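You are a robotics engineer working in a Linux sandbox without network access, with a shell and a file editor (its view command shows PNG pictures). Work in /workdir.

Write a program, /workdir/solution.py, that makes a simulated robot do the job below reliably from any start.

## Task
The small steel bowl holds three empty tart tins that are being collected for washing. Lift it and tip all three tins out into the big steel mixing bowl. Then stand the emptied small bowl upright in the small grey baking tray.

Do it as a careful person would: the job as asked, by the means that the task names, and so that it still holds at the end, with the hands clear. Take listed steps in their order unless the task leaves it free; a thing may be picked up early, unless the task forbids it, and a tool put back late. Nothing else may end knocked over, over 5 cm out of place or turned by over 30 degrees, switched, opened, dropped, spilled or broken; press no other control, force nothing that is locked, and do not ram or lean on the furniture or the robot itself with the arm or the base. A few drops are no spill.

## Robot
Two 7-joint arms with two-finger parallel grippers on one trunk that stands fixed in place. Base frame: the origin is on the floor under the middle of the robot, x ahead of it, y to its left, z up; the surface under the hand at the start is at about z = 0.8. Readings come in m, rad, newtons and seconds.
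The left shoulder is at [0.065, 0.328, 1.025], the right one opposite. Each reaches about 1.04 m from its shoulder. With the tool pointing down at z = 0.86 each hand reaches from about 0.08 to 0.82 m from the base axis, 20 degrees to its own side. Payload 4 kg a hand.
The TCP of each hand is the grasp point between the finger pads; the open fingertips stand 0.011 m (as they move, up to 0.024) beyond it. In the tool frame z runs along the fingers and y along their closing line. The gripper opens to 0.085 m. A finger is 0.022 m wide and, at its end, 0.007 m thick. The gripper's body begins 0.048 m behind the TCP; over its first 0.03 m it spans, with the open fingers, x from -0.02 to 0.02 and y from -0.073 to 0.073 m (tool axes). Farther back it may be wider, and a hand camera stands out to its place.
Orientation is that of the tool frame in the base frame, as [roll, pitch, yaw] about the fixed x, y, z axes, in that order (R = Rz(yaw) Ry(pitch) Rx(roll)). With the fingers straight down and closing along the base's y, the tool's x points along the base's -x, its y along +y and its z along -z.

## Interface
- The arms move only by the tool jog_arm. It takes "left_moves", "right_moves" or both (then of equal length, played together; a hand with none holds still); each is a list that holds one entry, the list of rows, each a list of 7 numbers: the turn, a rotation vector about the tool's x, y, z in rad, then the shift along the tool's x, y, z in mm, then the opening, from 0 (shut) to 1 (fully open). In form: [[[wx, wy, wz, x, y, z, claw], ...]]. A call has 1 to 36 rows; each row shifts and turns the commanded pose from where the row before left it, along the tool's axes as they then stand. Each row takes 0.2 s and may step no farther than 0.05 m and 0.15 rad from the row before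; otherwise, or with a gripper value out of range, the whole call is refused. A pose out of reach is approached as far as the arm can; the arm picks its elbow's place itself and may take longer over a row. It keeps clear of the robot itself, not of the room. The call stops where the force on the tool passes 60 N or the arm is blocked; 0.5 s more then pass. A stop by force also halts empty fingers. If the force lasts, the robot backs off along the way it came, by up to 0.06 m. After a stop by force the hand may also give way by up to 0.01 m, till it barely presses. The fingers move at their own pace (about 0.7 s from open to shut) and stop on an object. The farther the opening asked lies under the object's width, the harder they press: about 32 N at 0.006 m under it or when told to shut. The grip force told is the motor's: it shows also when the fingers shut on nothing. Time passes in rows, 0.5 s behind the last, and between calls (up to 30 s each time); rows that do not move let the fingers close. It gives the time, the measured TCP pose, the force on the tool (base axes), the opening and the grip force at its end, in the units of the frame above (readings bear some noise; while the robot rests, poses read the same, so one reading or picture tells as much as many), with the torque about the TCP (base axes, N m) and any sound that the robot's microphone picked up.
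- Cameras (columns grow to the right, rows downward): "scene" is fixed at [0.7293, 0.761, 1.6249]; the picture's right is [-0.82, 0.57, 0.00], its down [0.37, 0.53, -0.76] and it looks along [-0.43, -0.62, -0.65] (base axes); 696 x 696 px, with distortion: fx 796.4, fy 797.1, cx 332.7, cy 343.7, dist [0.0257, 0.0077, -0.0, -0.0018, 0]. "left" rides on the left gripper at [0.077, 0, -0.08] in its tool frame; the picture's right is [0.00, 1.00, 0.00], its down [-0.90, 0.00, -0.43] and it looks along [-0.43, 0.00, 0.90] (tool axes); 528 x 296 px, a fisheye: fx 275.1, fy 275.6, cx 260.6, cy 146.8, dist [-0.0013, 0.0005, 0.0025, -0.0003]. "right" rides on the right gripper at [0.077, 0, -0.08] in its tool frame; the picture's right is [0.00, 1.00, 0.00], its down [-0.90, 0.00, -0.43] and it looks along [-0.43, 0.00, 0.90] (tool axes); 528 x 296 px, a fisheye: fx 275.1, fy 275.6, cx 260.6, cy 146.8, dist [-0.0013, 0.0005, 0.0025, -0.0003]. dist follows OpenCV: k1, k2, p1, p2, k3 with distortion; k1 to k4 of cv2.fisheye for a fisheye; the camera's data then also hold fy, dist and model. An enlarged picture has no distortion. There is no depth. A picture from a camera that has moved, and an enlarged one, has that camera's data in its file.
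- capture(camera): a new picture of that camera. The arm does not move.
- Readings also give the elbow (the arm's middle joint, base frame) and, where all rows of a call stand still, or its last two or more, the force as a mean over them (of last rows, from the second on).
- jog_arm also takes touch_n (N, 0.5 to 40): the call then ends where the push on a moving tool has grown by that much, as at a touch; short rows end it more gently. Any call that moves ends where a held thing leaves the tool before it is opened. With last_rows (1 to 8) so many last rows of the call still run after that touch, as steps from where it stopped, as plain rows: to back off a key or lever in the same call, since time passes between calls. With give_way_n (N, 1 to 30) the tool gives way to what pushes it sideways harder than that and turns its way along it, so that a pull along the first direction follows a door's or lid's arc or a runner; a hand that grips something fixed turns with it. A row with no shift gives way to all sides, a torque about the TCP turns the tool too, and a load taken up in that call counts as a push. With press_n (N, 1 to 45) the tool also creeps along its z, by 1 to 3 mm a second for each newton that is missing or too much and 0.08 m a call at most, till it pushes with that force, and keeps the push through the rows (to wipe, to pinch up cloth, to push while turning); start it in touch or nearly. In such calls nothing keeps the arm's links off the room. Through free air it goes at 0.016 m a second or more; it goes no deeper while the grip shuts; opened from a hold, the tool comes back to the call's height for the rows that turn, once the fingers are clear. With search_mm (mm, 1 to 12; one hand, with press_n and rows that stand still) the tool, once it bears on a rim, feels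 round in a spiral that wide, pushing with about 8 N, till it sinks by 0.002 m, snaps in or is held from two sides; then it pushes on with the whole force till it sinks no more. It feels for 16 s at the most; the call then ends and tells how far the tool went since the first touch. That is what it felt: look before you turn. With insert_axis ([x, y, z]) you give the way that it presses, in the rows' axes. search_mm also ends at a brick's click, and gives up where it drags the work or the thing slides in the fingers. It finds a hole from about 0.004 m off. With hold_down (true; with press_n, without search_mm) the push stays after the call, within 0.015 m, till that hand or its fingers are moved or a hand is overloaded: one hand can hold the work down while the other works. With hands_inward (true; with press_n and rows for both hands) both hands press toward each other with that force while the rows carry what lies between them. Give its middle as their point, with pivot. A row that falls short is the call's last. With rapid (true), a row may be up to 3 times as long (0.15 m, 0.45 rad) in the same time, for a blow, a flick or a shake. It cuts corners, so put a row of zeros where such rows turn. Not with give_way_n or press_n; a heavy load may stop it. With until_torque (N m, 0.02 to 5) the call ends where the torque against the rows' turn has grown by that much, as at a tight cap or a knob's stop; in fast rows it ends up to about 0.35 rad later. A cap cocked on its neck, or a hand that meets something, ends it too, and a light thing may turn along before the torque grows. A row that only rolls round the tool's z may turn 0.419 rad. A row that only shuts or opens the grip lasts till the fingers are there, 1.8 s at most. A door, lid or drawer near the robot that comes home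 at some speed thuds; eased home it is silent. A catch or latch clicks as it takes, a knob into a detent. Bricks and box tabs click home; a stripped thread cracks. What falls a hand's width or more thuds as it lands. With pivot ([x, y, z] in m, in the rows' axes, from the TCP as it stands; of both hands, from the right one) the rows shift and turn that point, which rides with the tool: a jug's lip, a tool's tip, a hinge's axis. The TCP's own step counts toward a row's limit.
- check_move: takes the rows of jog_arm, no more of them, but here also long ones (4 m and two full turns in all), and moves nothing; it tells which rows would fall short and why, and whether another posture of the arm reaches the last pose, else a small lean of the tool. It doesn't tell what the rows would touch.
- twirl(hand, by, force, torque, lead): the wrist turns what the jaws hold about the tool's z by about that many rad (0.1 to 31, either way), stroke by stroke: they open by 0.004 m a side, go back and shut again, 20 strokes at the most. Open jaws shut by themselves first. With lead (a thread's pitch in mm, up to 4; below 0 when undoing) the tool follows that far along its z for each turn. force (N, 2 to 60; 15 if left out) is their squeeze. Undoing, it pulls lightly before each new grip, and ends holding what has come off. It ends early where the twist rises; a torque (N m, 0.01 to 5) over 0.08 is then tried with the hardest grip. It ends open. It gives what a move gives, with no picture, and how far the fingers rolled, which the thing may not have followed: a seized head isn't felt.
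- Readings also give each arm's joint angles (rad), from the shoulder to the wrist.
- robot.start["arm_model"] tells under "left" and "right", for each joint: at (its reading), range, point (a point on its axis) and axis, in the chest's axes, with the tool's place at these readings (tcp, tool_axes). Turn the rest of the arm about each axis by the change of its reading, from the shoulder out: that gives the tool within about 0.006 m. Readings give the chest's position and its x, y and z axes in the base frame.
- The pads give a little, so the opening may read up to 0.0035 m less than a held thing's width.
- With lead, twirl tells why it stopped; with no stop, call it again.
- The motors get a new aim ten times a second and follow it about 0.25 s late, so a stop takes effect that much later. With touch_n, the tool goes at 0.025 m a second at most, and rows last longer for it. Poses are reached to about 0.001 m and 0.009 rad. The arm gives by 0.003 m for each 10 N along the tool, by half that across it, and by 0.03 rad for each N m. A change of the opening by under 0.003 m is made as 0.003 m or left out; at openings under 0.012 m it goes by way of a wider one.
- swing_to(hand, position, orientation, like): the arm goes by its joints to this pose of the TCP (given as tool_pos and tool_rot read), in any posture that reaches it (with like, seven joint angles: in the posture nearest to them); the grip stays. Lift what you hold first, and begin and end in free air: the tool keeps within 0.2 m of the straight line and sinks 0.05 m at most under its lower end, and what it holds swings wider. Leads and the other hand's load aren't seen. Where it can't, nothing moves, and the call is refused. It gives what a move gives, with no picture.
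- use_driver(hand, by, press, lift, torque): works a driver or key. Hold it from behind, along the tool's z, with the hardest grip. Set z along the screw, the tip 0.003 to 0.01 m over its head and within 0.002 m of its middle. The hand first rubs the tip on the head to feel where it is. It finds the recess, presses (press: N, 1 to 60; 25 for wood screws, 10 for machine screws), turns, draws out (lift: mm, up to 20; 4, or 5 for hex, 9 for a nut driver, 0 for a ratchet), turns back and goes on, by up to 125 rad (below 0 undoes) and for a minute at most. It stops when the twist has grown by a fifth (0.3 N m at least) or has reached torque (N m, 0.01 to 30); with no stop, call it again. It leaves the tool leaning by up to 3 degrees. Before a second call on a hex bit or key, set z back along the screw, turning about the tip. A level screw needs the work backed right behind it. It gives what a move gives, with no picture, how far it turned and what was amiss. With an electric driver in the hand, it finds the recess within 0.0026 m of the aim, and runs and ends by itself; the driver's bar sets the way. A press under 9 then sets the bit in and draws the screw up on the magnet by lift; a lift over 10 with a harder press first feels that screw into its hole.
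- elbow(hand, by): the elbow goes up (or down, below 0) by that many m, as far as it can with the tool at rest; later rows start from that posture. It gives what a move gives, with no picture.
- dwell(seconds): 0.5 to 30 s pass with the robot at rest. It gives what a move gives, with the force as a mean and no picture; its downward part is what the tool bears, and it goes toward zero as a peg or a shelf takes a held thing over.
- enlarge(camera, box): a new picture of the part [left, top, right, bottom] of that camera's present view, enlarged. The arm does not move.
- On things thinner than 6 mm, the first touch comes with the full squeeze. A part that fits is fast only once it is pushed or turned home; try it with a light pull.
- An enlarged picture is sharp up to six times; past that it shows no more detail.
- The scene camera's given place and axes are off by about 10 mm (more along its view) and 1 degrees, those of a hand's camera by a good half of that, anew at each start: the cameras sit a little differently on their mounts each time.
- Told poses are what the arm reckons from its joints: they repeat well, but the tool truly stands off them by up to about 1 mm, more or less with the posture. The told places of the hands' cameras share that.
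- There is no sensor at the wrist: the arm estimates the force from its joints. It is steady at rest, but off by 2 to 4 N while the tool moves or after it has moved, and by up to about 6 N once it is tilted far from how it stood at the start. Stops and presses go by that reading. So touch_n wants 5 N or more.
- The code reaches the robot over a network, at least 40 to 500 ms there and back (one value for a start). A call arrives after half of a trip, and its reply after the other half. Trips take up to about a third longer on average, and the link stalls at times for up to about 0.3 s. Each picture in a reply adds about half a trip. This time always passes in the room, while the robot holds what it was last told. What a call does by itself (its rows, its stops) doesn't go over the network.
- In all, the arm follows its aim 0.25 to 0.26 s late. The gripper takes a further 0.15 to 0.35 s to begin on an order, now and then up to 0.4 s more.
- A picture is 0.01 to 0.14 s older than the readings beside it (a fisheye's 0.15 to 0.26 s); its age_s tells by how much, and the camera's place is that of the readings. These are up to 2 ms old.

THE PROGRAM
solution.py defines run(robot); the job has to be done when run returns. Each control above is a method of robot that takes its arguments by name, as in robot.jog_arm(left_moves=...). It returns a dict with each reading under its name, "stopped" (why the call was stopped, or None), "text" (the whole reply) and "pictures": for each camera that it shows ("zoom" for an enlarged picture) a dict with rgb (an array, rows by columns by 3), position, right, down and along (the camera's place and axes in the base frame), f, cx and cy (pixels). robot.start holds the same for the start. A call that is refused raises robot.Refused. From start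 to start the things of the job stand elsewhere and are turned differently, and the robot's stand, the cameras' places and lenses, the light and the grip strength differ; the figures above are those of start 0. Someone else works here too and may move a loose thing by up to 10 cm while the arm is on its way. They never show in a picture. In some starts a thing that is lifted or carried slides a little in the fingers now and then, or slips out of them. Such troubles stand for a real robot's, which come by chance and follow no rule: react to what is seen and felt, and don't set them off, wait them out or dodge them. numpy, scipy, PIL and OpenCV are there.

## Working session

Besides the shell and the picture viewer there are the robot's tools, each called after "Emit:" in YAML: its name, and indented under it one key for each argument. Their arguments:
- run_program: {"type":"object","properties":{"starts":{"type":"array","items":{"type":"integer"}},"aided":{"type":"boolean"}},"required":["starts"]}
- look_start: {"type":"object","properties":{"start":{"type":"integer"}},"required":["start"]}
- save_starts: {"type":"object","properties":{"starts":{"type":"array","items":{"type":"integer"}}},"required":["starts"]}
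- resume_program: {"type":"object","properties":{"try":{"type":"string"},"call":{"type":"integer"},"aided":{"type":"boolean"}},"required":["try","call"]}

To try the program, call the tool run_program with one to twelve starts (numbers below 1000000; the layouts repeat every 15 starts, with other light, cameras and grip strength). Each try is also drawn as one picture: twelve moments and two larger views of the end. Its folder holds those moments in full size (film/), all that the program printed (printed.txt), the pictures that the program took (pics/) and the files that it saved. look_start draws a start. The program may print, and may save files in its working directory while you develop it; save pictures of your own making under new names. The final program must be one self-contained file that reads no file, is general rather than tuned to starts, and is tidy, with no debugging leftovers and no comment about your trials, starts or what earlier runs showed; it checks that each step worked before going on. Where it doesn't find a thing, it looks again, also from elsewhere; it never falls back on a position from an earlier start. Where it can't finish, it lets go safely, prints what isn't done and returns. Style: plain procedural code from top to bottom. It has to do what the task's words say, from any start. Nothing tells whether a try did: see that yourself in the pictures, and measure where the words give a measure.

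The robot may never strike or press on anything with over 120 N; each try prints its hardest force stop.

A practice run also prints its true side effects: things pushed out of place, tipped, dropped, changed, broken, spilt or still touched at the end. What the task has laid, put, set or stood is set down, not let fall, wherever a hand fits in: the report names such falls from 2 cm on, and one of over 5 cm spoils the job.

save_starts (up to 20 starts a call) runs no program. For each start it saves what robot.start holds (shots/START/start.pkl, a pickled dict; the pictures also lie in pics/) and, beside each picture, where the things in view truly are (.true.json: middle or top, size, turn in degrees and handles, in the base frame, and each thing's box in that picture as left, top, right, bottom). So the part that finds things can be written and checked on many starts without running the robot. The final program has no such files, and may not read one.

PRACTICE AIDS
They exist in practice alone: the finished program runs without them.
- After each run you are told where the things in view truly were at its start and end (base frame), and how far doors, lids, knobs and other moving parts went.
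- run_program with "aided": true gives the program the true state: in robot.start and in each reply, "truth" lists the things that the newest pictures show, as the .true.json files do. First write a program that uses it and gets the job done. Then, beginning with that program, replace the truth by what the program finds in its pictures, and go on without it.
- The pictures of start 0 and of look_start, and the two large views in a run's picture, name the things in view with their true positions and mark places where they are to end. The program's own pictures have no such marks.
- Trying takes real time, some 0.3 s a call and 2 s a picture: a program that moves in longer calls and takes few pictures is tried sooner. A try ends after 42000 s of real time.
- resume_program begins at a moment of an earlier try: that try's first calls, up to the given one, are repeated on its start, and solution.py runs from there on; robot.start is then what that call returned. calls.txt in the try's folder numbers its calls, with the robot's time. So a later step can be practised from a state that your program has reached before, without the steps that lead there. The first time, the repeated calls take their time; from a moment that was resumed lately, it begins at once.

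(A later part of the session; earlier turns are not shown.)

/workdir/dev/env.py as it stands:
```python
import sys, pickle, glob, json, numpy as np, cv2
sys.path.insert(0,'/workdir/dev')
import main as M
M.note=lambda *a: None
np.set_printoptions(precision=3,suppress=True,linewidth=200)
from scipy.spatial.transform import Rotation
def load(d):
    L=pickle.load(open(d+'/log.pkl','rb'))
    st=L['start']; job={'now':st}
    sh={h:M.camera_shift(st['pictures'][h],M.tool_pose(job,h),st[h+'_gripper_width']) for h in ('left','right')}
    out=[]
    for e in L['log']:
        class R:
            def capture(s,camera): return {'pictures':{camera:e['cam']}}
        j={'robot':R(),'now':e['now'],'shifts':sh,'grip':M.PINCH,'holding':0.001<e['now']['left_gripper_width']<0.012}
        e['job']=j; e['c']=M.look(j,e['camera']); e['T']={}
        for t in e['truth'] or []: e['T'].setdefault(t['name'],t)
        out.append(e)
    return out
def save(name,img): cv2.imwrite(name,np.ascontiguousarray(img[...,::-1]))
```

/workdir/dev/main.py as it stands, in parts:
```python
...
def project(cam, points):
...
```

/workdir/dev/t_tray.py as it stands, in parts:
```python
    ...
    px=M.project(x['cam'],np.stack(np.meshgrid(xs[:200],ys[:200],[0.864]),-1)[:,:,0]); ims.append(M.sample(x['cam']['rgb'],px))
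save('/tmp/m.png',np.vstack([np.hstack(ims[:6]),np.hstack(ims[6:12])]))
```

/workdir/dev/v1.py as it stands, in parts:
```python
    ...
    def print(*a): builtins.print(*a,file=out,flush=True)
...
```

Emit:
run_program:
  starts: [135,136,137,138,139,140,141,142,143,144,145,146]
  aided: true

```text
start 135: the program ran to its end; ended at 87 s after 46 calls; force stops 0; side effects: none; picture: runs/010_start135/film.png
truly, at the start (base frame, m): small steel bowl middle [0.3, 0.489, 0.83], turned 52.0 degrees; steel mixing bowl middle [0.38, 0.082, 0.845], turned 81.0 degrees; bright tart tin middle [0.3, 0.489, 0.819], turned 53.0 degrees; small baking tray top [0.422, -0.26, 0.803], turned 92.0 degrees; tart shell middle [0.661, 0.058, 0.901], turned -30.0 degrees; tart shell middle [0.684, -0.012, 0.901], turned 157.0 degrees; tart shell middle [0.606, -0.102, 0.841], turned 29.0 degrees; tart shell middle [0.625, 0.023, 0.841], turned 146.0 degrees; tart shell middle [0.732, 0.043, 0.901], turned -90.0 degrees; tart shell middle [0.71, 0.112, 0.901], turned -52.0 degrees; tart shell middle [0.754, -0.028, 0.901], turned -175.0 degrees; tart shell middle [0.631, -0.171, 0.841], turned 59.0 degrees; tart shell middle [0.671, 0.08, 0.841], turned 97.0 degrees; custard jug middle [0.596, 0.224, 0.86], turned -98.0 degrees; tart shell middle [0.675, -0.226, 0.871], turned -26.0 degrees; tart shell middle [0.781, 0.096, 0.901], turned 88.0 degrees
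truly, at the end (base frame, m): small steel bowl middle [0.42, -0.258, 0.834], turned -172.0 degrees; steel mixing bowl middle [0.38, 0.082, 0.845], turned 81.0 degrees; bright tart tin middle [0.374, 0.069, 0.815], turned -7.0 degrees; browned tart tin middle [0.374, 0.067, 0.82], turned -2.0 degrees; bright tart tin middle [0.374, 0.071, 0.811], turned -9.0 degrees; small baking tray top [0.422, -0.26, 0.803], turned 92.0 degrees; small baking tray middle [0.422, -0.26, 0.808], turned 92.0 degrees; tart shell middle [0.639, -0.162, 0.871], turned -165.0 degrees; tart shell middle [0.606, -0.102, 0.841], turned 29.0 degrees; tart shell middle [0.631, -0.171, 0.841], turned 59.0 degrees; tart shell middle [0.675, -0.226, 0.871], turned -26.0 degrees; tart shell middle [0.684, -0.012, 0.901], turned 157.0 degrees; tart shell middle [0.625, 0.023, 0.841], turned 146.0 degrees; tart shell middle [0.749, -0.225, 0.871], turned 83.0 degrees; tart shell middle [0.661, 0.058, 0.901], turned -30.0 degrees
The small bowl slipped out of the fingers; it is picked up again.
Done: the tins are tipped into the mixing bowl and the small bowl stands in the tray.

start 136: the program ran to its end; ended at 107 s after 61 calls; force stops 0; side effects: none; picture: runs/010_start136/film.png
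truly, at the start (base frame, m): small steel bowl middle [0.297, 0.277, 0.83], turned -54.0 degrees; steel mixing bowl middle [0.384, 0.067, 0.845], turned 98.0 degrees; browned tart tin middle [0.297, 0.277, 0.815], turned -54.0 degrees; bright tart tin middle [0.297, 0.277, 0.819], turned -52.0 degrees; small baking tray top [0.442, -0.22, 0.803], turned 96.0 degrees; small baking tray middle [0.442, -0.22, 0.808], turned 96.0 degrees; custard jug middle [0.588, 0.273, 0.86], turned -94.0 degrees; tart shell middle [0.663, 0.111, 0.901], turned -27.0 degrees; tart shell middle [0.617, -0.052, 0.841], turned 33.0 degrees
truly, at the end (base frame, m): small steel bowl middle [0.436, -0.229, 0.834], turned 97.0 degrees; steel mixing bowl middle [0.384, 0.067, 0.845], turned 98.0 degrees; bright tart tin middle [0.377, 0.068, 0.831], turned -148.0 degrees; browned tart tin middle [0.376, 0.061, 0.824], turned -128.0 degrees; bright tart tin middle [0.381, 0.065, 0.811], turned 62.0 degrees; small baking tray top [0.442, -0.22, 0.803], turned 96.0 degrees; small baking tray middle [0.442, -0.22, 0.808], turned 96.0 degrees; tart shell middle [0.653, -0.11, 0.871], turned -162.0 degrees; tart shell middle [0.617, -0.052, 0.841], turned 33.0 degrees; tart shell middle [0.646, -0.119, 0.841], turned 62.0 degrees; tart shell middle [0.694, -0.171, 0.871], turned -22.0 degrees; tart shell middle [0.689, 0.042, 0.901], turned 160.0 degrees; tart shell middle [0.629, 0.074, 0.841], turned 149.0 degrees; tart shell middle [0.767, -0.166, 0.871], turned 86.0 degrees; tart shell middle [0.663, 0.111, 0.901], turned -27.0 degrees
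The small bowl slipped out of the fingers; it is picked up again.
The small bowl slipped out of the fingers; it is picked up again.
Done: the tins are tipped into the mixing bowl and the small bowl stands in the tray.

start 137: the program ran to its end; ended at 117 s after 64 calls; force stops 0; side effects: none; picture: runs/010_start137/film.png
truly, at the start (base frame, m): small steel bowl middle [0.338, 0.241, 0.83], turned 164.0 degrees; steel mixing bowl middle [0.355, -0.043, 0.845], turned 14.0 degrees; bright tart tin middle [0.338, 0.241, 0.811], turned 164.0 degrees; browned tart tin middle [0.338, 0.241, 0.815], turned 164.0 degrees; bright tart tin middle [0.338, 0.241, 0.819], turned 166.0 degrees; small baking tray top [0.381, -0.331, 0.803], turned 93.0 degrees; custard jug middle [0.554, 0.152, 0.86], turned -97.0 degrees; tart shell middle [0.62, -0.013, 0.901], turned -30.0 degrees; tart shell middle [0.669, 0.041, 0.901], turned -52.0 degrees; tart shell middle [0.642, -0.084, 0.901], turned 157.0 degrees; tart shell middle [0.584, -0.048, 0.841], turned 146.0 degrees
truly, at the end (base frame, m): small steel bowl middle [0.382, -0.333, 0.834], turned -4.0 degrees; steel mixing bowl middle [0.375, 0.003, 0.845], turned 36.0 degrees; bright tart tin middle [0.365, 0.021, 0.834], turned 105.0 degrees; browned tart tin middle [0.399, -0.006, 0.824], turned 130.0 degrees; bright tart tin middle [0.371, 0.001, 0.811], turned -133.0 degrees; small baking tray top [0.381, -0.331, 0.803], turned 93.0 degrees; small baking tray middle [0.381, -0.331, 0.808], turned 93.0 degrees; tart shell middle [0.598, -0.234, 0.871], turned -165.0 degrees; tart shell middle [0.564, -0.174, 0.841], turned 29.0 degrees; tart shell middle [0.634, -0.297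, 0.871], turned -26.0 degrees; tart shell middle [0.642, -0.084, 0.901], turned 157.0 degrees; tart shell middle [0.584, -0.048, 0.841], turned 146.0 degrees; tart shell middle [0.708, -0.296, 0.871], turned 83.0 degrees; tart shell middle [0.62, -0.013, 0.901], turned -30.0 degrees; pastry brush middle [0.568, -0.593, 0.806], turned 97.0 degrees; tart shell middle [0.713, -0.099, 0.901], turned -175.0 degrees
The small bowl slipped out of the fingers; it is picked up again.
Done: the tins are tipped into the mixing bowl and the small bowl stands in the tray.

start 138: the program ran to its end; ended at 69 s after 34 calls; force stops 0; side effects: weighing cup tipped; weighing cup was dropped, not set down; picture: runs/010_start138/film.png
truly, at the start (base frame, m): small steel bowl middle [0.362, 0.314, 0.83], turned -34.0 degrees; steel mixing bowl middle [0.364, 0.123, 0.845], turned 16.0 degrees; bright tart tin middle [0.362, 0.314, 0.819], turned -32.0 degrees; small baking tray top [0.418, -0.26, 0.803], turned 96.0 degrees; tart shell middle [0.593, -0.093, 0.841], turned 32.0 degrees; small baking tray middle [0.418, -0.26, 0.808], turned 96.0 degrees; tart shell middle [0.666, 0.001, 0.901], turned 160.0 degrees; tart shell middle [0.639, 0.07, 0.901], turned -27.0 degrees; tart shell middle [0.622, -0.16, 0.841], turned 62.0 degrees; tart shell middle [0.605, 0.033, 0.841], turned 149.0 degrees; tart shell middle [0.669, -0.212, 0.871], turned -23.0 degrees
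truly, at the end (base frame, m): small steel bowl middle [0.363, 0.121, 0.845], turned -155.0 degrees; steel mixing bowl middle [0.366, 0.127, 0.845], turned 15.0 degrees; bright tart tin middle [0.359, 0.112, 0.834], turned -147.0 degrees; browned tart tin middle [0.369, 0.132, 0.823], turned -130.0 degrees; bright tart tin middle [0.379, 0.152, 0.826], turned -103.0 degrees; small baking tray top [0.418, -0.26, 0.803], turned 96.0 degrees; small baking tray middle [0.418, -0.26, 0.808], turned 96.0 degrees; tart shell middle [0.629, -0.151, 0.871], turned -162.0 degrees; tart shell middle [0.593, -0.093, 0.841], turned 32.0 degrees; tart shell middle [0.622, -0.16, 0.841], turned 62.0 degrees; tart shell middle [0.669, -0.212, 0.871], turned -23.0 degrees; tart shell middle [0.666, 0.001, 0.901], turned 160.0 degrees; tart shell middle [0.605, 0.033, 0.841], turned 149.0 degrees
The small bowl slipped out of the fingers; it is picked up again.
Not done: tipping out the tins and standing the small bowl in the tray (the small bowl was not found standing upright).

start 139: the program ran to its end; ended at 60 s after 34 calls; force stops 0; side effects: weighing cup tipped; weighing cup was dropped, not set down; picture: runs/010_start139/film.png
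truly, at the start (base frame, m): small steel bowl middle [0.199, 0.411, 0.83], turned -173.0 degrees; steel mixing bowl middle [0.275, 0.143, 0.845], turned -1.0 degrees; bright tart tin middle [0.199, 0.411, 0.811], turned -173.0 degrees; browned tart tin middle [0.199, 0.411, 0.815], turned -173.0 degrees; bright tart tin middle [0.199, 0.411, 0.819], turned -172.0 degrees; small baking tray top [0.359, -0.267, 0.803], turned 96.0 degrees; tart shell middle [0.577, 0.065, 0.901], turned -26.0 degrees; tart shell middle [0.604, -0.003, 0.901], turned 161.0 degrees; tart shell middle [0.649, 0.055, 0.901], turned -86.0 degrees; tart shell middle [0.622, 0.122, 0.901], turned -48.0 degrees; tart shell middle [0.544, 0.028, 0.841], turned 150.0 degrees; tart shell middle [0.676, -0.014, 0.901], turned -171.0 degrees; tart shell middle [0.532, -0.098, 0.841], turned 33.0 degrees; tart shell middle [0.585, 0.088, 0.841], turned 101.0 degrees; tart shell middle [0.694, 0.111, 0.901], turned 92.0 degrees; grey rag middle [0.531, 0.405, 0.813], its own corners [[0.564, 0.395, 0.801], [0.549, 0.475, 0.816], [0.512, 0.492, 0.817], [0.481, 0.326, 0.801]], 35% lying open
truly, at the end (base frame, m): small steel bowl middle [0.265, 0.148, 0.846], turned 78.0 degrees; steel mixing bowl middle [0.276, 0.143, 0.845], turned 0.0 degrees; bright tart tin middle [0.258, 0.15, 0.831], turned 87.0 degrees; small baking tray top [0.359, -0.267, 0.803], turned 96.0 degrees; small baking tray middle [0.359, -0.267, 0.808], turned 96.0 degrees; tart shell middle [0.569, -0.156, 0.871], turned -162.0 degrees; tart shell middle [0.532, -0.098, 0.841], turned 33.0 degrees; tart shell middle [0.562, -0.165, 0.841], turned 63.0 degrees; tart shell middle [0.61, -0.217, 0.871], turned -22.0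 degrees; tart shell middle [0.604, -0.003, 0.901], turned 161.0 degrees; tart shell middle [0.683, -0.211, 0.871], turned 87.0 degrees; tart shell middle [0.577, 0.065, 0.901], turned -26.0 degrees; tart shell middle [0.676, -0.014, 0.901], turned -171.0 degrees; pastry brush middle [0.562, -0.516, 0.806], turned 100.0 degrees
The small bowl slipped out of the fingers; it is picked up again.
Not done: tipping out the tins and standing the small bowl in the tray (the small bowl was not found standing upright).

start 140: the program ran to its end; ended at 104 s after 48 calls; force stops 0; side effects: weighing cup tipped; picture: runs/010_start140/film.png
truly, at the start (base frame, m): small steel bowl middle [0.418, 0.301, 0.83], turned 55.0 degrees; steel mixing bowl middle [0.384, 0.063, 0.845], turned -138.0 degrees; bright tart tin middle [0.418, 0.301, 0.819], turned 57.0 degrees; small baking tray top [0.448, -0.254, 0.803], turned 97.0 degrees; small baking tray middle [0.448, -0.254, 0.808], turned 97.0 degrees; tart shell middle [0.62, -0.084, 0.841], turned 33.0 degrees; tart shell middle [0.692, 0.012, 0.901], turned 161.0 degrees; tart shell middle [0.664, 0.08, 0.901], turned -26.0 degrees; tart shell middle [0.631, 0.043, 0.841], turned 150.0 degrees; tart shell middle [0.651, -0.15, 0.841], turned 63.0 degrees
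truly, at the end (base frame, m): small steel bowl middle [0.384, 0.056, 0.845], turned -29.0 degrees; steel mixing bowl middle [0.384, 0.064, 0.845], turned -139.0 degrees; browned tart tin middle [0.381, 0.071, 0.825], turned -55.0 degrees; bright tart tin middle [0.377, 0.087, 0.831], turned 10.0 degrees; small baking tray top [0.448, -0.254, 0.803], turned 97.0 degrees; small baking tray middle [0.448, -0.254, 0.808], turned 97.0 degrees; tart shell middle [0.658, -0.141, 0.871], turned -161.0 degrees; tart shell middle [0.62, -0.084, 0.841], turned 33.0 degrees; tart shell middle [0.651, -0.15, 0.841], turned 63.0 degrees; tart shell middle [0.699, -0.202, 0.871], turned -22.0 degrees
The small bowl slipped out of the fingers; it is picked up again.
Not done: tipping out the tins and standing the small bowl in the tray (the small bowl was not found standing upright).

start 141: the program ran to its end; ended at 92 s after 36 calls; force stops 0; side effects: weighing cup tipped; weighing cup was dropped, not set down; picture: runs/010_start141/film.png
truly, at the start (base frame, m): small steel bowl middle [0.357, 0.439, 0.83], turned -89.0 degrees; steel mixing bowl middle [0.393, -0.013, 0.845], turned 58.0 degrees; bright tart tin middle [0.357, 0.439, 0.819], turned -88.0 degrees; small baking tray top [0.428, -0.295, 0.803], turned 92.0 degrees; tart shell middle [0.673, 0.019, 0.901], turned -31.0 degrees; tart shell middle [0.615, -0.14, 0.841], turned 28.0 degrees; tart shell middle [0.694, -0.051, 0.901], turned 156.0 degrees; tart shell middle [0.636, -0.015, 0.841], turned 145.0 degrees; small baking tray middle [0.428, -0.295, 0.808], turned 92.0 degrees; tart shell middle [0.639, -0.209, 0.841], turned 58.0 degrees
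truly, at the end (base frame, m): small steel bowl middle [0.396, -0.02, 0.846], turned 172.0 degrees; steel mixing bowl middle [0.393, -0.013, 0.845], turned 59.0 degrees; bright tart tin middle [0.398, -0.019, 0.825], turned 162.0 degrees; browned tart tin middle [0.395, 0.003, 0.825], turned 156.0 degrees; bright tart tin middle [0.39, 0.02, 0.83], turned 150.0 degrees; small baking tray top [0.428, -0.295, 0.803], turned 92.0 degrees; small baking tray middle [0.428, -0.295, 0.808], turned 92.0 degrees; tart shell middle [0.647, -0.201, 0.871], turned -166.0 degrees; tart shell middle [0.615, -0.14, 0.841], turned 28.0 degrees; tart shell middle [0.639, -0.209, 0.841], turned 58.0 degrees; tart shell middle [0.683, -0.265, 0.871], turned -27.0 degrees; tart shell middle [0.694, -0.051, 0.901], turned 156.0 degrees; tart shell middle [0.636, -0.015, 0.841], turned 145.0 degrees; tart shell middle [0.673, 0.019, 0.901], turned -31.0 degrees
The small bowl slipped out of the fingers; it is picked up again.
Not done: tipping out the tins and standing the small bowl in the tray (the small bowl was not found standing upright).

start 142: the program ran to its end; ended at 266 s after 122 calls; force stops 0; side effects: bowl was pushed out of place; weighing cup was dropped, not set down; picture: runs/010_start142/film.png
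truly, at the start (base frame, m): small steel bowl middle [0.279, 0.363, 0.83], turned 70.0 degrees; steel mixing bowl middle [0.335, -0.02, 0.845], turned 164.0 degrees; bright tart tin middle [0.279, 0.363, 0.819], turned 72.0 degrees; small baking tray top [0.3, -0.359, 0.803], turned 83.0 degrees; custard jug middle [0.548, 0.09, 0.86], turned -107.0 degrees; tart shell middle [0.587, -0.084, 0.901], turned -39.0 degrees; tart shell middle [0.598, -0.157, 0.901], turned 148.0 degrees; tart shell middle [0.644, -0.038, 0.901], turned -61.0 degrees; tart shell middle [0.506, -0.233, 0.841], turned 20.0 degrees; tart shell middle [0.546, -0.113, 0.841], turned 137.0 degrees; grey rag middle [0.617, 0.258, 0.813], its own corners [[0.648, 0.24, 0.801], [0.65, 0.322, 0.816], [0.618, 0.347, 0.817], [0.55, 0.191, 0.801]], 35% lying open; tart shell middle [0.654, -0.11, 0.901], turned -99.0 degrees; tart shell middle [0.521, -0.305, 0.841], turned 50.0 degrees; tart shell middle [0.6, -0.063, 0.841], turned 88.0 degrees; tart shell middle [0.665, -0.183, 0.901], turned 176.0 degrees; tart shell middle [0.711, -0.065, 0.901], turned 79.0 degrees
truly, at the end (base frame, m): small steel bowl middle [0.285, 0.06, 0.848], turned 42.0 degrees; steel mixing bowl middle [0.274, 0.072, 0.845], turned -147.0 degrees; bright tart tin middle [0.25, 0.063, 0.823], turned 24.0 degrees; browned tart tin middle [0.262, 0.116, 0.836], turned -76.0 degrees; bright tart tin middle [0.253, 0.063, 0.816], turned 57.0 degrees; small baking tray top [0.3, -0.359, 0.803], turned 83.0 degrees; custard jug middle [0.548, 0.09, 0.86], turned -107.0 degrees; tart shell middle [0.546, -0.113, 0.841], turned 137.0 degrees; tart shell middle [0.587, -0.084, 0.901], turned -39.0 degrees; tart shell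 middle [0.6, -0.063, 0.841], turned 88.0 degrees; tart shell middle [0.644, -0.038, 0.901], turned -61.0 degrees; tart shell middle [0.598, -0.157, 0.901], turned 148.0 degrees; tart shell middle [0.654, -0.11, 0.901], turned -99.0 degrees; tart shell middle [0.53, -0.298, 0.871], turned -175.0 degrees; tart shell middle [0.711, -0.065, 0.901], turned 79.0 degrees; tart shell middle [0.665, -0.183, 0.901], turned 176.0 degrees
The small bowl slipped out of the fingers; it is picked up again.
Not done: tipping out the tins and standing the small bowl in the tray (the small bowl could not be gripped).

start 143: the program ran to its end; ended at 206 s after 107 calls; force stops 0; side effects: bowl was pushed out of place; weighing cup was dropped, not set down; picture: runs/010_start143/film.png
truly, at the start (base frame, m): small steel bowl middle [0.238, 0.43, 0.83], turned -68.0 degrees; steel mixing bowl middle [0.356, 0.269, 0.845], turned 99.0 degrees; bright tart tin middle [0.238, 0.43, 0.819], turned -66.0 degrees; small baking tray top [0.409, -0.225, 0.803], turned 96.0 degrees; tart shell middle [0.628, 0.107, 0.901], turned -27.0 degrees; tart shell middle [0.655, 0.038, 0.901], turned 161.0 degrees; tart shell middle [0.583, -0.057, 0.841], turned 33.0 degrees; tart shell middle [0.595, 0.07, 0.841], turned 149.0 degrees; tart shell middle [0.613, -0.123, 0.841], turned 63.0 degrees; tart shell middle [0.674, 0.164, 0.901], turned -48.0 degrees; tart shell middle [0.7, 0.096, 0.901], turned -87.0 degrees; small baking tray middle [0.409, -0.225, 0.808], turned 96.0 degrees; tart shell middle [0.637, 0.13, 0.841], turned 101.0 degrees; custard jug middle [0.553, 0.268, 0.86], turned -94.0 degrees; tart shell middle [0.727, 0.027, 0.901], turned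 -171.0 degrees; tart shell middle [0.66, -0.175, 0.871], turned -22.0 degrees
truly, at the end (base frame, m): small steel bowl middle [0.282, 0.284, 0.849], turned 115.0 degrees; steel mixing bowl middle [0.267, 0.285, 0.845], turned 129.0 degrees; browned tart tin middle [0.249, 0.326, 0.839], turned -174.0 degrees; small baking tray top [0.409, -0.225, 0.803], turned 96.0 degrees; custard jug middle [0.553, 0.268, 0.86], turned -94.0 degrees; tart shell middle [0.628, 0.107, 0.901], turned -27.0 degrees; tart shell middle [0.595, 0.07, 0.841], turned 149.0 degrees; grey rag middle [0.584, 0.447, 0.813], its own corners [[0.617, 0.437, 0.801], [0.602, 0.517, 0.816], [0.565, 0.534, 0.817], [0.533, 0.367, 0.801]], 35% lying open; tart shell middle [0.674, 0.164, 0.901], turned -48.0 degrees; tart shell middle [0.655, 0.038, 0.901], turned 161.0 degrees; tart shell middle [0.7, 0.096, 0.901], turned -87.0 degrees; tart shell middle [0.583, -0.057, 0.841], turned 33.0 degrees; tart shell middle [0.746, 0.152, 0.901], turned 92.0 degrees; tart shell middle [0.727, 0.027, 0.901], turned -171.0 degrees; tart shell middle [0.772, 0.084, 0.901], turned 112.0 degrees
The small bowl slipped out of the fingers; it is picked up again.
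Not done: tipping out the tins and standing the small bowl in the tray (the small bowl could not be gripped).

start 144: the program ran to its end; ended at 96 s after 49 calls; force stops 0; side effects: none; picture: runs/010_start144/film.png
truly, at the start (base frame, m): small steel bowl middle [0.265, 0.26, 0.83], turned 53.0 degrees; steel mixing bowl middle [0.371, 0.044, 0.845], turned 90.0 degrees; browned tart tin middle [0.265, 0.26, 0.815], turned 53.0 degrees; bright tart tin middle [0.265, 0.26, 0.819], turned 54.0 degrees; small baking tray top [0.343, -0.336, 0.803], turned 88.0 degrees; custard jug middle [0.551, 0.133, 0.86], turned -102.0 degrees; tart shell middle [0.604, -0.037, 0.901], turned -34.0 degrees; tart shell middle [0.657, 0.013, 0.901], turned -56.0 degrees; grey rag middle [0.605, 0.306, 0.813], its own corners [[0.637, 0.291, 0.801], [0.632, 0.373, 0.816], [0.598, 0.395, 0.817], [0.544, 0.234, 0.801]], 35% lying open; tart shell middle [0.616, -0.015, 0.841], turned 93.0 degrees; tart shell middle [0.537, -0.193, 0.841], turned 25.0 degrees; tart shell middle [0.566, -0.069, 0.841], turned 142.0 degrees; tart shell middle [0.622, -0.109, 0.901], turned 153.0 degrees; tart shell middle [0.674, -0.057, 0.901], turned -94.0 degrees
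truly, at the end (base frame, m): small steel bowl middle [0.34, -0.339, 0.834], turned -148.0 degrees; steel mixing bowl middle [0.371, 0.044, 0.845], turned 90.0 degrees; bright tart tin middle [0.368, 0.058, 0.828], turned 1.0 degrees; browned tart tin middle [0.376, 0.009, 0.829], turned 17.0 degrees; small baking tray top [0.343, -0.337, 0.803], turned 89.0 degrees; small baking tray middle [0.343, -0.337, 0.808], turned 89.0 degrees; tart shell middle [0.566, -0.255, 0.871], turned -170.0 degrees; tart shell middle [0.537, -0.193, 0.841], turned 25.0 degrees; tart shell middle [0.598, -0.321, 0.871], turned -30.0 degrees; tart shell middle [0.622, -0.109, 0.901], turned 153.0 degrees; tart shell middle [0.566, -0.069, 0.841], turned 142.0 degrees; pastry brush middle [0.51, -0.611, 0.806], turned 92.0 degrees; tart shell middle [0.672, -0.325, 0.871], turned 79.0 degrees; tart shell middle [0.604, -0.037, 0.901], turned -34.0 degrees; oil cup middle [0.603, -0.684, 0.835], turned 88.0 degrees; tart shell middle [0.691, -0.129, 0.901], turned -179.0 degrees
The small bowl slipped out of the fingers; it is picked up again.
Done: the tins are tipped into the mixing bowl and the small bowl stands in the tray.

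start 145: the program ran to its end; ended at 78 s after 51 calls; force stops 0; side effects: none; picture: runs/010_start145/film.png
truly, at the start (base frame, m): small steel bowl middle [0.358, 0.469, 0.83], turned 104.0 degrees; steel mixing bowl middle [0.289, 0.215, 0.845], turned 71.0 degrees; bright tart tin middle [0.358, 0.469, 0.819], turned 105.0 degrees; small baking tray top [0.365, -0.241, 0.803], turned 97.0 degrees; grey rag middle [0.533, 0.432, 0.813], its own corners [[0.566, 0.422, 0.801], [0.55, 0.503, 0.816], [0.513, 0.519, 0.817], [0.483, 0.352, 0.801]], 35% lying open; tart shell middle [0.581, 0.093, 0.901], turned -26.0 degrees; tart shell middle [0.609, 0.024, 0.901], turned 161.0 degrees; custard jug middle [0.504, 0.253, 0.86], turned -93.0 degrees; tart shell middle [0.537, -0.071, 0.841], turned 33.0 degrees; tart shell middle [0.548, 0.055, 0.841], turned 150.0 degrees; tart shell middle [0.653, 0.083, 0.901], turned -86.0 degrees; tart shell middle [0.626, 0.15, 0.901], turned -48.0 degrees; tart shell middle [0.68, 0.014, 0.901], turned -171.0 degrees
truly, at the end (base frame, m): small steel bowl middle [0.368, -0.242, 0.834], turned -174.0 degrees; steel mixing bowl middle [0.289, 0.215, 0.845], turned 71.0 degrees; bright tart tin middle [0.305, 0.211, 0.833], turned -30.0 degrees; browned tart tin middle [0.264, 0.208, 0.825], turned -132.0 degrees; small baking tray top [0.365, -0.241, 0.803], turned 97.0 degrees; small baking tray middle [0.365, -0.241, 0.808], turned 97.0 degrees; tart shell middle [0.575, -0.129, 0.871], turned -161.0 degrees; tart shell middle [0.537, -0.071, 0.841], turned 33.0 degrees; tart shell middle [0.616, -0.189, 0.871], turned -22.0 degrees; tart shell middle [0.609, 0.024, 0.901], turned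 161.0 degrees; tart shell middle [0.548, 0.055, 0.841], turned 150.0 degrees; tart shell middle [0.689, -0.183, 0.871], turned 87.0 degrees; tart shell middle [0.581, 0.093, 0.901], turned -26.0 degrees; tart shell middle [0.68, 0.014, 0.901], turned -171.0 degrees; pastry brush middle [0.57, -0.489, 0.806], turned 101.0 degrees
The small bowl slipped out of the fingers; it is picked up again.
Done: the tins are tipped into the mixing bowl and the small bowl stands in the tray.

start 146: the program ran to its end; ended at 110 s after 42 calls; force stops 0; side effects: weighing cup tipped; weighing cup was dropped, not set down; picture: runs/010_start146/film.png
truly, at the start (base frame, m): small steel bowl middle [0.324, 0.31, 0.83], turned 175.0 degrees; steel mixing bowl middle [0.329, 0.053, 0.845], turned 142.0 degrees; bright tart tin middle [0.324, 0.31, 0.819], turned 177.0 degrees; small baking tray top [0.347, -0.312, 0.803], turned 86.0 degrees; custard jug middle [0.572, 0.15, 0.86], turned -104.0 degrees; tart shell middle [0.619, -0.022, 0.901], turned -36.0 degrees; tart shell middle [0.634, -0.094, 0.901], turned 151.0 degrees; tart shell middle [0.547, -0.175, 0.841], turned 23.0 degrees; tart shell middle [0.58, -0.053, 0.841], turned 140.0 degrees; tart shell middle [0.565, -0.246, 0.841], turned 53.0 degrees; tart shell middle [0.688, -0.044, 0.901], turned -96.0 degrees; tart shell middle [0.674, 0.027, 0.901], turned -58.0 degrees; small baking tray middle [0.347, -0.312, 0.808], turned 86.0 degrees; tart shell middle [0.631, -0.001, 0.841], turned 91.0 degrees; tart shell middle [0.703, -0.117, 0.901], turned 179.0 degrees; grey rag middle [0.632, 0.321, 0.813], its own corners [[0.663, 0.305, 0.801], [0.662, 0.387, 0.816], [0.628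, 0.41, 0.817], [0.569, 0.251, 0.801]], 35% lying open
truly, at the end (base frame, m): small steel bowl middle [0.325, -0.375, 0.846], turned -39.0 degrees; steel mixing bowl middle [0.329, 0.053, 0.845], turned 142.0 degrees; bright tart tin middle [0.342, 0.06, 0.832], turned 102.0 degrees; browned tart tin middle [0.352, 0.099, 0.847], turned -145.0 degrees; bright tart tin middle [0.327, 0.049, 0.811], turned -158.0 degrees; small baking tray top [0.346, -0.313, 0.803], turned 86.0 degrees; small baking tray middle [0.346, -0.313, 0.808], turned 86.0 degrees; tart shell middle [0.574, -0.238, 0.871], turned -172.0 degrees; tart shell middle [0.547, -0.175, 0.841], turned 23.0 degrees; tart shell middle [0.565, -0.246, 0.841], turned 53.0 degrees; tart shell middle [0.603, -0.305, 0.871], turned -32.0 degrees; tart shell middle [0.634, -0.094, 0.901], turned 151.0 degrees; tart shell middle [0.619, -0.022, 0.901], turned -36.0 degrees; pastry brush middle [0.505, -0.592, 0.806], turned 90.0 degrees; tart shell middle [0.676, -0.312, 0.871], turned 77.0 degrees; tart shell middle [0.703, -0.117, 0.901], turned 179.0 degrees
The small bowl slipped out of the fingers; it is picked up again.
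Not done:  standing the small bowl in the tray (the small bowl was not found standing upright).
```

```bash
cd /workdir && cat > dev/tr.sh <<'E'
#!/bin/bash
grep -v "option\|check every" $1/trace.txt | sed -E "s/ q \[[^]]*\]//; s/ ez [0-9.]+//; s/\('(bright |browned|small b)[^)]*\),? ?//g; s/stopped in row//; s/\(left hand\): //; s/; the commanded[^[]*//; s/ F \[[^]]*\]//; s/'small s', //;s/jog_arm/j/;s/capture/c/" | cut -c1-200
E
chmod +x dev/tr.sh; dev/tr.sh runs/010_start136 | grep -n -B3 -A3 "left the tool" ; echo; dev/tr.sh runs/010_start137 | sed -n '18,62p' | grep -v "^    rim"; for s in 138 139 140 141 142 143 144 145 146; do echo $s $(dev/tr.sh runs/010_start$s | grep -A2 INJ | tail -3 | cut -c1-140) $(dev/tr.sh runs/010_start$s | grep dwell | sed 's/.*  //'); done
```

```text
20-12 c left [([0.297, 0.277, 0.83], 0), ('steel m', [0.384, 0.067, 0.845], 0), ]
21-    rim 0.05 0.964 [0.298 0.276 0.857]
22-13 j 4 t 32.8 p [0.3454, 0.2814, 0.864] w 0.0056 43.1  [([0.298, 0.278, 0.83], 0)]
23:14 j 7 t 35.0 p [0.3449, 0.2819, 0.9939] w 0.0 35.3 STOP  7 the held thing left the tool[([0.335, 0.29, 0.83], 0)]
24-    >> heard: thud
25-15 dwell left t 37.6 p [0.3449, 0.2819, 0.9939] w 0.0 35.5  [([0.335, 0.29, 0.83], 0)]
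26-16 j 2 t 38.6 p [0.3448, 0.2816, 1.051] w 0.0 34.7  [([0.335, 0.29, 0.83], 0)]

11 j 9 t 33.2 p [0.3839, 0.224, 0.8639] w 0.042 0.1  [([0.338, 0.241, 0.83], 0)]
12 c left [([0.338, 0.241, 0.83], 0), ('steel m', [0.355, -0.043, 0.845], 0), ]
13 j 4 t 35.9 p [0.3834, 0.2235, 0.8644] w 0.006 34.0  [([0.339, 0.242, 0.831], 0)]
14 j 7 t 38.1 p [0.3837, 0.2238, 0.9942] w 0.006 34.0  [([0.339, 0.242, 0.961], 1)]
INJECTED at [0.3326, -0.0499, 1.0006]
16 j 3 t 43.6 p [0.3327, -0.0498, 1.0007] w 0.0 27.8  [([0.358, -0.052, 0.834], 0)]
17 dwell left t 46.4 p [0.3327, -0.0498, 1.0007] w 0.0 27.9  [([0.358, -0.052, 0.834], 0)]
18 j 2 t 47.5 p [0.3324, -0.0501, 1.0502] w 0.0 27.8  [([0.358, -0.052, 0.834], 0)]
19 c scene [([0.358, -0.052, 0.834], 0), ('steel m', [0.36, -0.051, 0.845], 0), ]
20 c right [([0.358, -0.052, 0.834], 0), ('steel m', [0.36, -0.051, 0.845], 0), ]
21 swing_to left t 50.8 p [0.2397, -0.0694, 1.095] w 0.0 28.3  [([0.358, -0.052, 0.834], 0)]
22 j 4 t 53.3 p [0.2403, -0.0698, 1.0948] w 0.0852 0.1  [([0.358, -0.052, 0.834], 0)]
23 c left [([0.358, -0.052, 0.834], 0), ('steel m', [0.36, -0.051, 0.845], 0), ]
    chosen 0.0
25 j 7 t 56.4 p [0.3036, -0.1015, 0.9228] w 0.0428 0.1  [([0.358, -0.052, 0.834], 0)]
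26 c left [([0.358, -0.052, 0.834], 0), ('steel m', [0.36, -0.051, 0.845], 0), ]
27 j 9 t 60.7 p [0.345, -0.0975, 0.8635] w 0.0428 0.0  [([0.381, -0.03, 0.849], 43)]
28 c left [([0.381, -0.03, 0.849], 43), ('steel m', [0.38, -0.035, 0.858], 43), ]
29 j 5 t 62.9 p [0.3068, -0.1016, 0.9238] w 0.0428 0.0  [([0.369, -0.009, 0.834], 0)]
30 j 5 t 64.8 p [0.3076, -0.1008, 1.0495] w 0.0428 0.0  [([0.369, -0.009, 0.834], 0)]
31 c scene [([0.369, -0.009, 0.834], 0), ('steel m', [0.369, -0.008, 0.845], 0), ]
32 c right [([0.369, -0.009, 0.834], 0), ('steel m', [0.369, -0.008, 0.845], 0), ]
33 swing_to left t 69.2 p [0.2683, -0.0581, 1.0952] w 0.0428 0.0  [([0.369, -0.009, 0.834], 0)]
34 j 4 t 71.4 p [0.2684, -0.0581, 1.0951] w 0.0852 0.0  [([0.369, -0.009, 0.834], 0)]
35 c left [([0.369, -0.009, 0.834], 0), ('steel m', [0.369, -0.008, 0.845], 0), ]
    chosen 0.0
37 j 7 t 74.4 p [0.334, -0.0741, 0.9215] w 0.0428 0.1  [([0.369, -0.009, 0.834], 0)]
38 c left [([0.369, -0.009, 0.834], 0), ('steel m', [0.369, -0.008, 0.845], 0), ]
39 j 9 t 78.6 p [0.3712, -0.0554, 0.8647] w 0.0428 1.2  [([0.369, -0.01, 0.841], 18)]
40 c left [([0.369, -0.009, 0.841], 18), ('steel m', [0.369, -0.011, 0.852], 18), ]
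41 j 4 t 81.4 p [0.3711, -0.0528, 0.8667] w 0.0072 34.4  [([0.371, 0.002, 0.841], 19)]
42 j 7 t 83.6 p [0.3696, -0.0558, 0.9916] w 0.0044 32.2  [([0.374, -0.006, 0.949], 1)]
44 j 7 t 85.9 p [0.3206, -0.1077, 1.0061] w 0.0044 32.1  [([0.306, -0.078, 0.949], 29)]
138 INJECTED at [0.3486, 0.0601, 1.0062] 16 j 3 t 38.4 p [0.3485, 0.0601, 1.0062] w 0.0 25.2 [([0.363, 0.121, 0.845], 77)] 17 dwell left t 41.0 p [0.3485, 0.0601, 1.0062] w 0.0 25.2 [([0.363, 0.121, 0.845], 77)] [([0.363, 0.121, 0.845], 77)]
139 INJECTED at [0.2503, 0.1487, 0.9977] 16 j 3 t 28.6 p [0.2503, 0.1488, 0.9977] w 0.0 23.8 [([0.265, 0.148, 0.846], 77)] 17 dwell left t 31.3 p [0.2503, 0.1488, 0.9977] w 0.0 23.4 [([0.265, 0.148, 0.846], 77)] [([0.265, 0.148, 0.846], 77)]
140 INJECTED at [0.4024, 0.0351, 0.9797] 21 j 3 t 49.5 p [0.4023, 0.0351, 0.9796] w 0.0 28.7 [([0.384, 0.056, 0.845], 77)] 22 dwell left t 52.4 p [0.4023, 0.0351, 0.9796] w 0.0 27.6 [([0.384, 0.056, 0.845], 77)] [([0.384, 0.056, 0.845], 77)]
141 INJECTED at [0.403, -0.0535, 0.9843] 18 j 3 t 51.3 p [0.4031, -0.0535, 0.9842] w 0.0 16.8 [([0.396, -0.02, 0.846], 78)] 19 dwell left t 54.2 p [0.403, -0.0535, 0.9843] w 0.0 17.6 [([0.396, -0.02, 0.846], 78)] [([0.396, -0.02, 0.846], 78)]
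142 INJECTED at [0.3727, -0.0155, 0.9889] 22 j 3 t 52.4 p [0.3726, -0.0155, 0.9888] w 0.0 20.7 [([0.344, -0.033, 0.85], 10)] 23 dwell left t 55.2 p [0.3726, -0.0155, 0.9888] w 0.0 21.3 [([0.344, -0.033, 0.85], 10)] [([0.344, -0.033, 0.85], 10)]
143 INJECTED at [0.3999, 0.2801, 0.9964] 23 j 3 t 45.4 p [0.3999, 0.2801, 0.9964] w 0.0 32.4 [([0.366, 0.259, 0.849], 12)] 24 dwell left t 48.3 p [0.3999, 0.2801, 0.9964] w 0.0 32.2 [([0.366, 0.259, 0.849], 12)] [([0.366, 0.259, 0.849], 12)]
144 INJECTED at [0.3145, -0.148, 0.9955] 24 j 3 t 58.1 p [0.3146, -0.1479, 0.9956] w 0.0 26.1 [([0.326, -0.129, 0.83], 0)] 25 dwell left t 60.8 p [0.3146, -0.1479, 0.9956] w 0.0 26.6 [([0.326, -0.129, 0.83], 0)] [([0.326, -0.129, 0.83], 0)]
145 INJECTED at [0.2718, -0.0023, 0.9965] 26 j 3 t 39.8 p [0.2718, -0.0024, 0.9965] w 0.0 24.1 [([0.244, -0.023, 0.83], 0)] 27 dwell left t 42.3 p [0.2718, -0.0024, 0.9965] w 0.0 24.9 [([0.244, -0.023, 0.83], 0)] [([0.244, -0.023, 0.83], 0)]
146 INJECTED at [0.3057, -0.2946, 0.995] 26 j 3 t 68.8 p [0.3054, -0.2946, 0.995] w 0.0 16.2 [([0.325, -0.375, 0.846], 77)] 27 dwell left t 71.8 p [0.3054, -0.2946, 0.995] w 0.0 16.2 [([0.325, -0.375, 0.846], 77)] [([0.325, -0.375, 0.846], 77)]
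```

```bash
cd /workdir && python3 - <<'E'
import sys; sys.path.insert(0,'dev')
from env import *
ims=[]
for s in (138,139,140,141,146,137,142,143):
    E=load('runs/010_start%d'%s)
    tr=open('runs/010_start%d/trace.txt'%s).read().split('\n')
    n0=[int(l.split()[0]) for l in tr if ' dwell ' in l][0]
    C=[e for e in E if e['camera']=='left' and e['n']>n0 and 'small steel bowl' in e['T']]
    if s in (137,142,143): C=C[:1]
    def off(e):
        p=M.project(e['c'],np.array([e['T']['small steel bowl']['centre']]))[0]; return np.hypot(p[0]-260,p[1]-120)
    e=min(C,key=off); p=M.project(e['c'],np.array([e['T']['small steel bowl']['centre']]))[0]
    im=cv2.getRectSubPix(e['c']['rgb'],(180,180),(float(p[0]),float(p[1]))); im=cv2.resize(im,(360,360),interpolation=cv2.INTER_CUBIC)
    cv2.putText(im,str(s),(3,15),0,0.5,(0,255,0),1); ims.append(im)
    print(s,{k:v for k,v in e['T']['small steel bowl'].items() if k not in('name','box')})
save('/tmp/m.png',np.vstack([np.hstack(ims[:4]),np.hstack(ims[4:])]))
E
```

```text
138 {'centre': [0.363, 0.121, 0.845], 'size': [0.1, 0.098, 0.061], 'yaw': -155.0, 'tilt': 77, 'foot_top_z': [0.781, 0.909]}
139 {'centre': [0.265, 0.148, 0.846], 'size': [0.1, 0.098, 0.061], 'yaw': 78.0, 'tilt': 77, 'foot_top_z': [0.773, 0.918]}
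140 {'centre': [0.384, 0.056, 0.845], 'size': [0.1, 0.098, 0.061], 'yaw': -29.0, 'tilt': 77, 'foot_top_z': [0.781, 0.909]}
141 {'centre': [0.396, -0.02, 0.846], 'size': [0.1, 0.098, 0.061], 'yaw': 172.0, 'tilt': 78, 'foot_top_z': [0.775, 0.916]}
146 {'centre': [0.325, -0.375, 0.846], 'size': [0.1, 0.098, 0.061], 'yaw': -39.0, 'tilt': 77, 'foot_top_z': [0.786, 0.905]}
137 {'centre': [0.358, -0.052, 0.834], 'size': [0.1, 0.098, 0.061], 'yaw': 88.0, 'tilt': 0, 'foot_top_z': [0.804, 0.865]}
142 {'centre': [0.344, -0.033, 0.85], 'size': [0.1, 0.098, 0.061], 'yaw': -43.0, 'tilt': 10, 'foot_top_z': [0.808, 0.892]}
143 {'centre': [0.366, 0.259, 0.849], 'size': [0.1, 0.098, 0.061], 'yaw': 86.0, 'tilt': 12, 'foot_top_z': [0.807, 0.892]}
```

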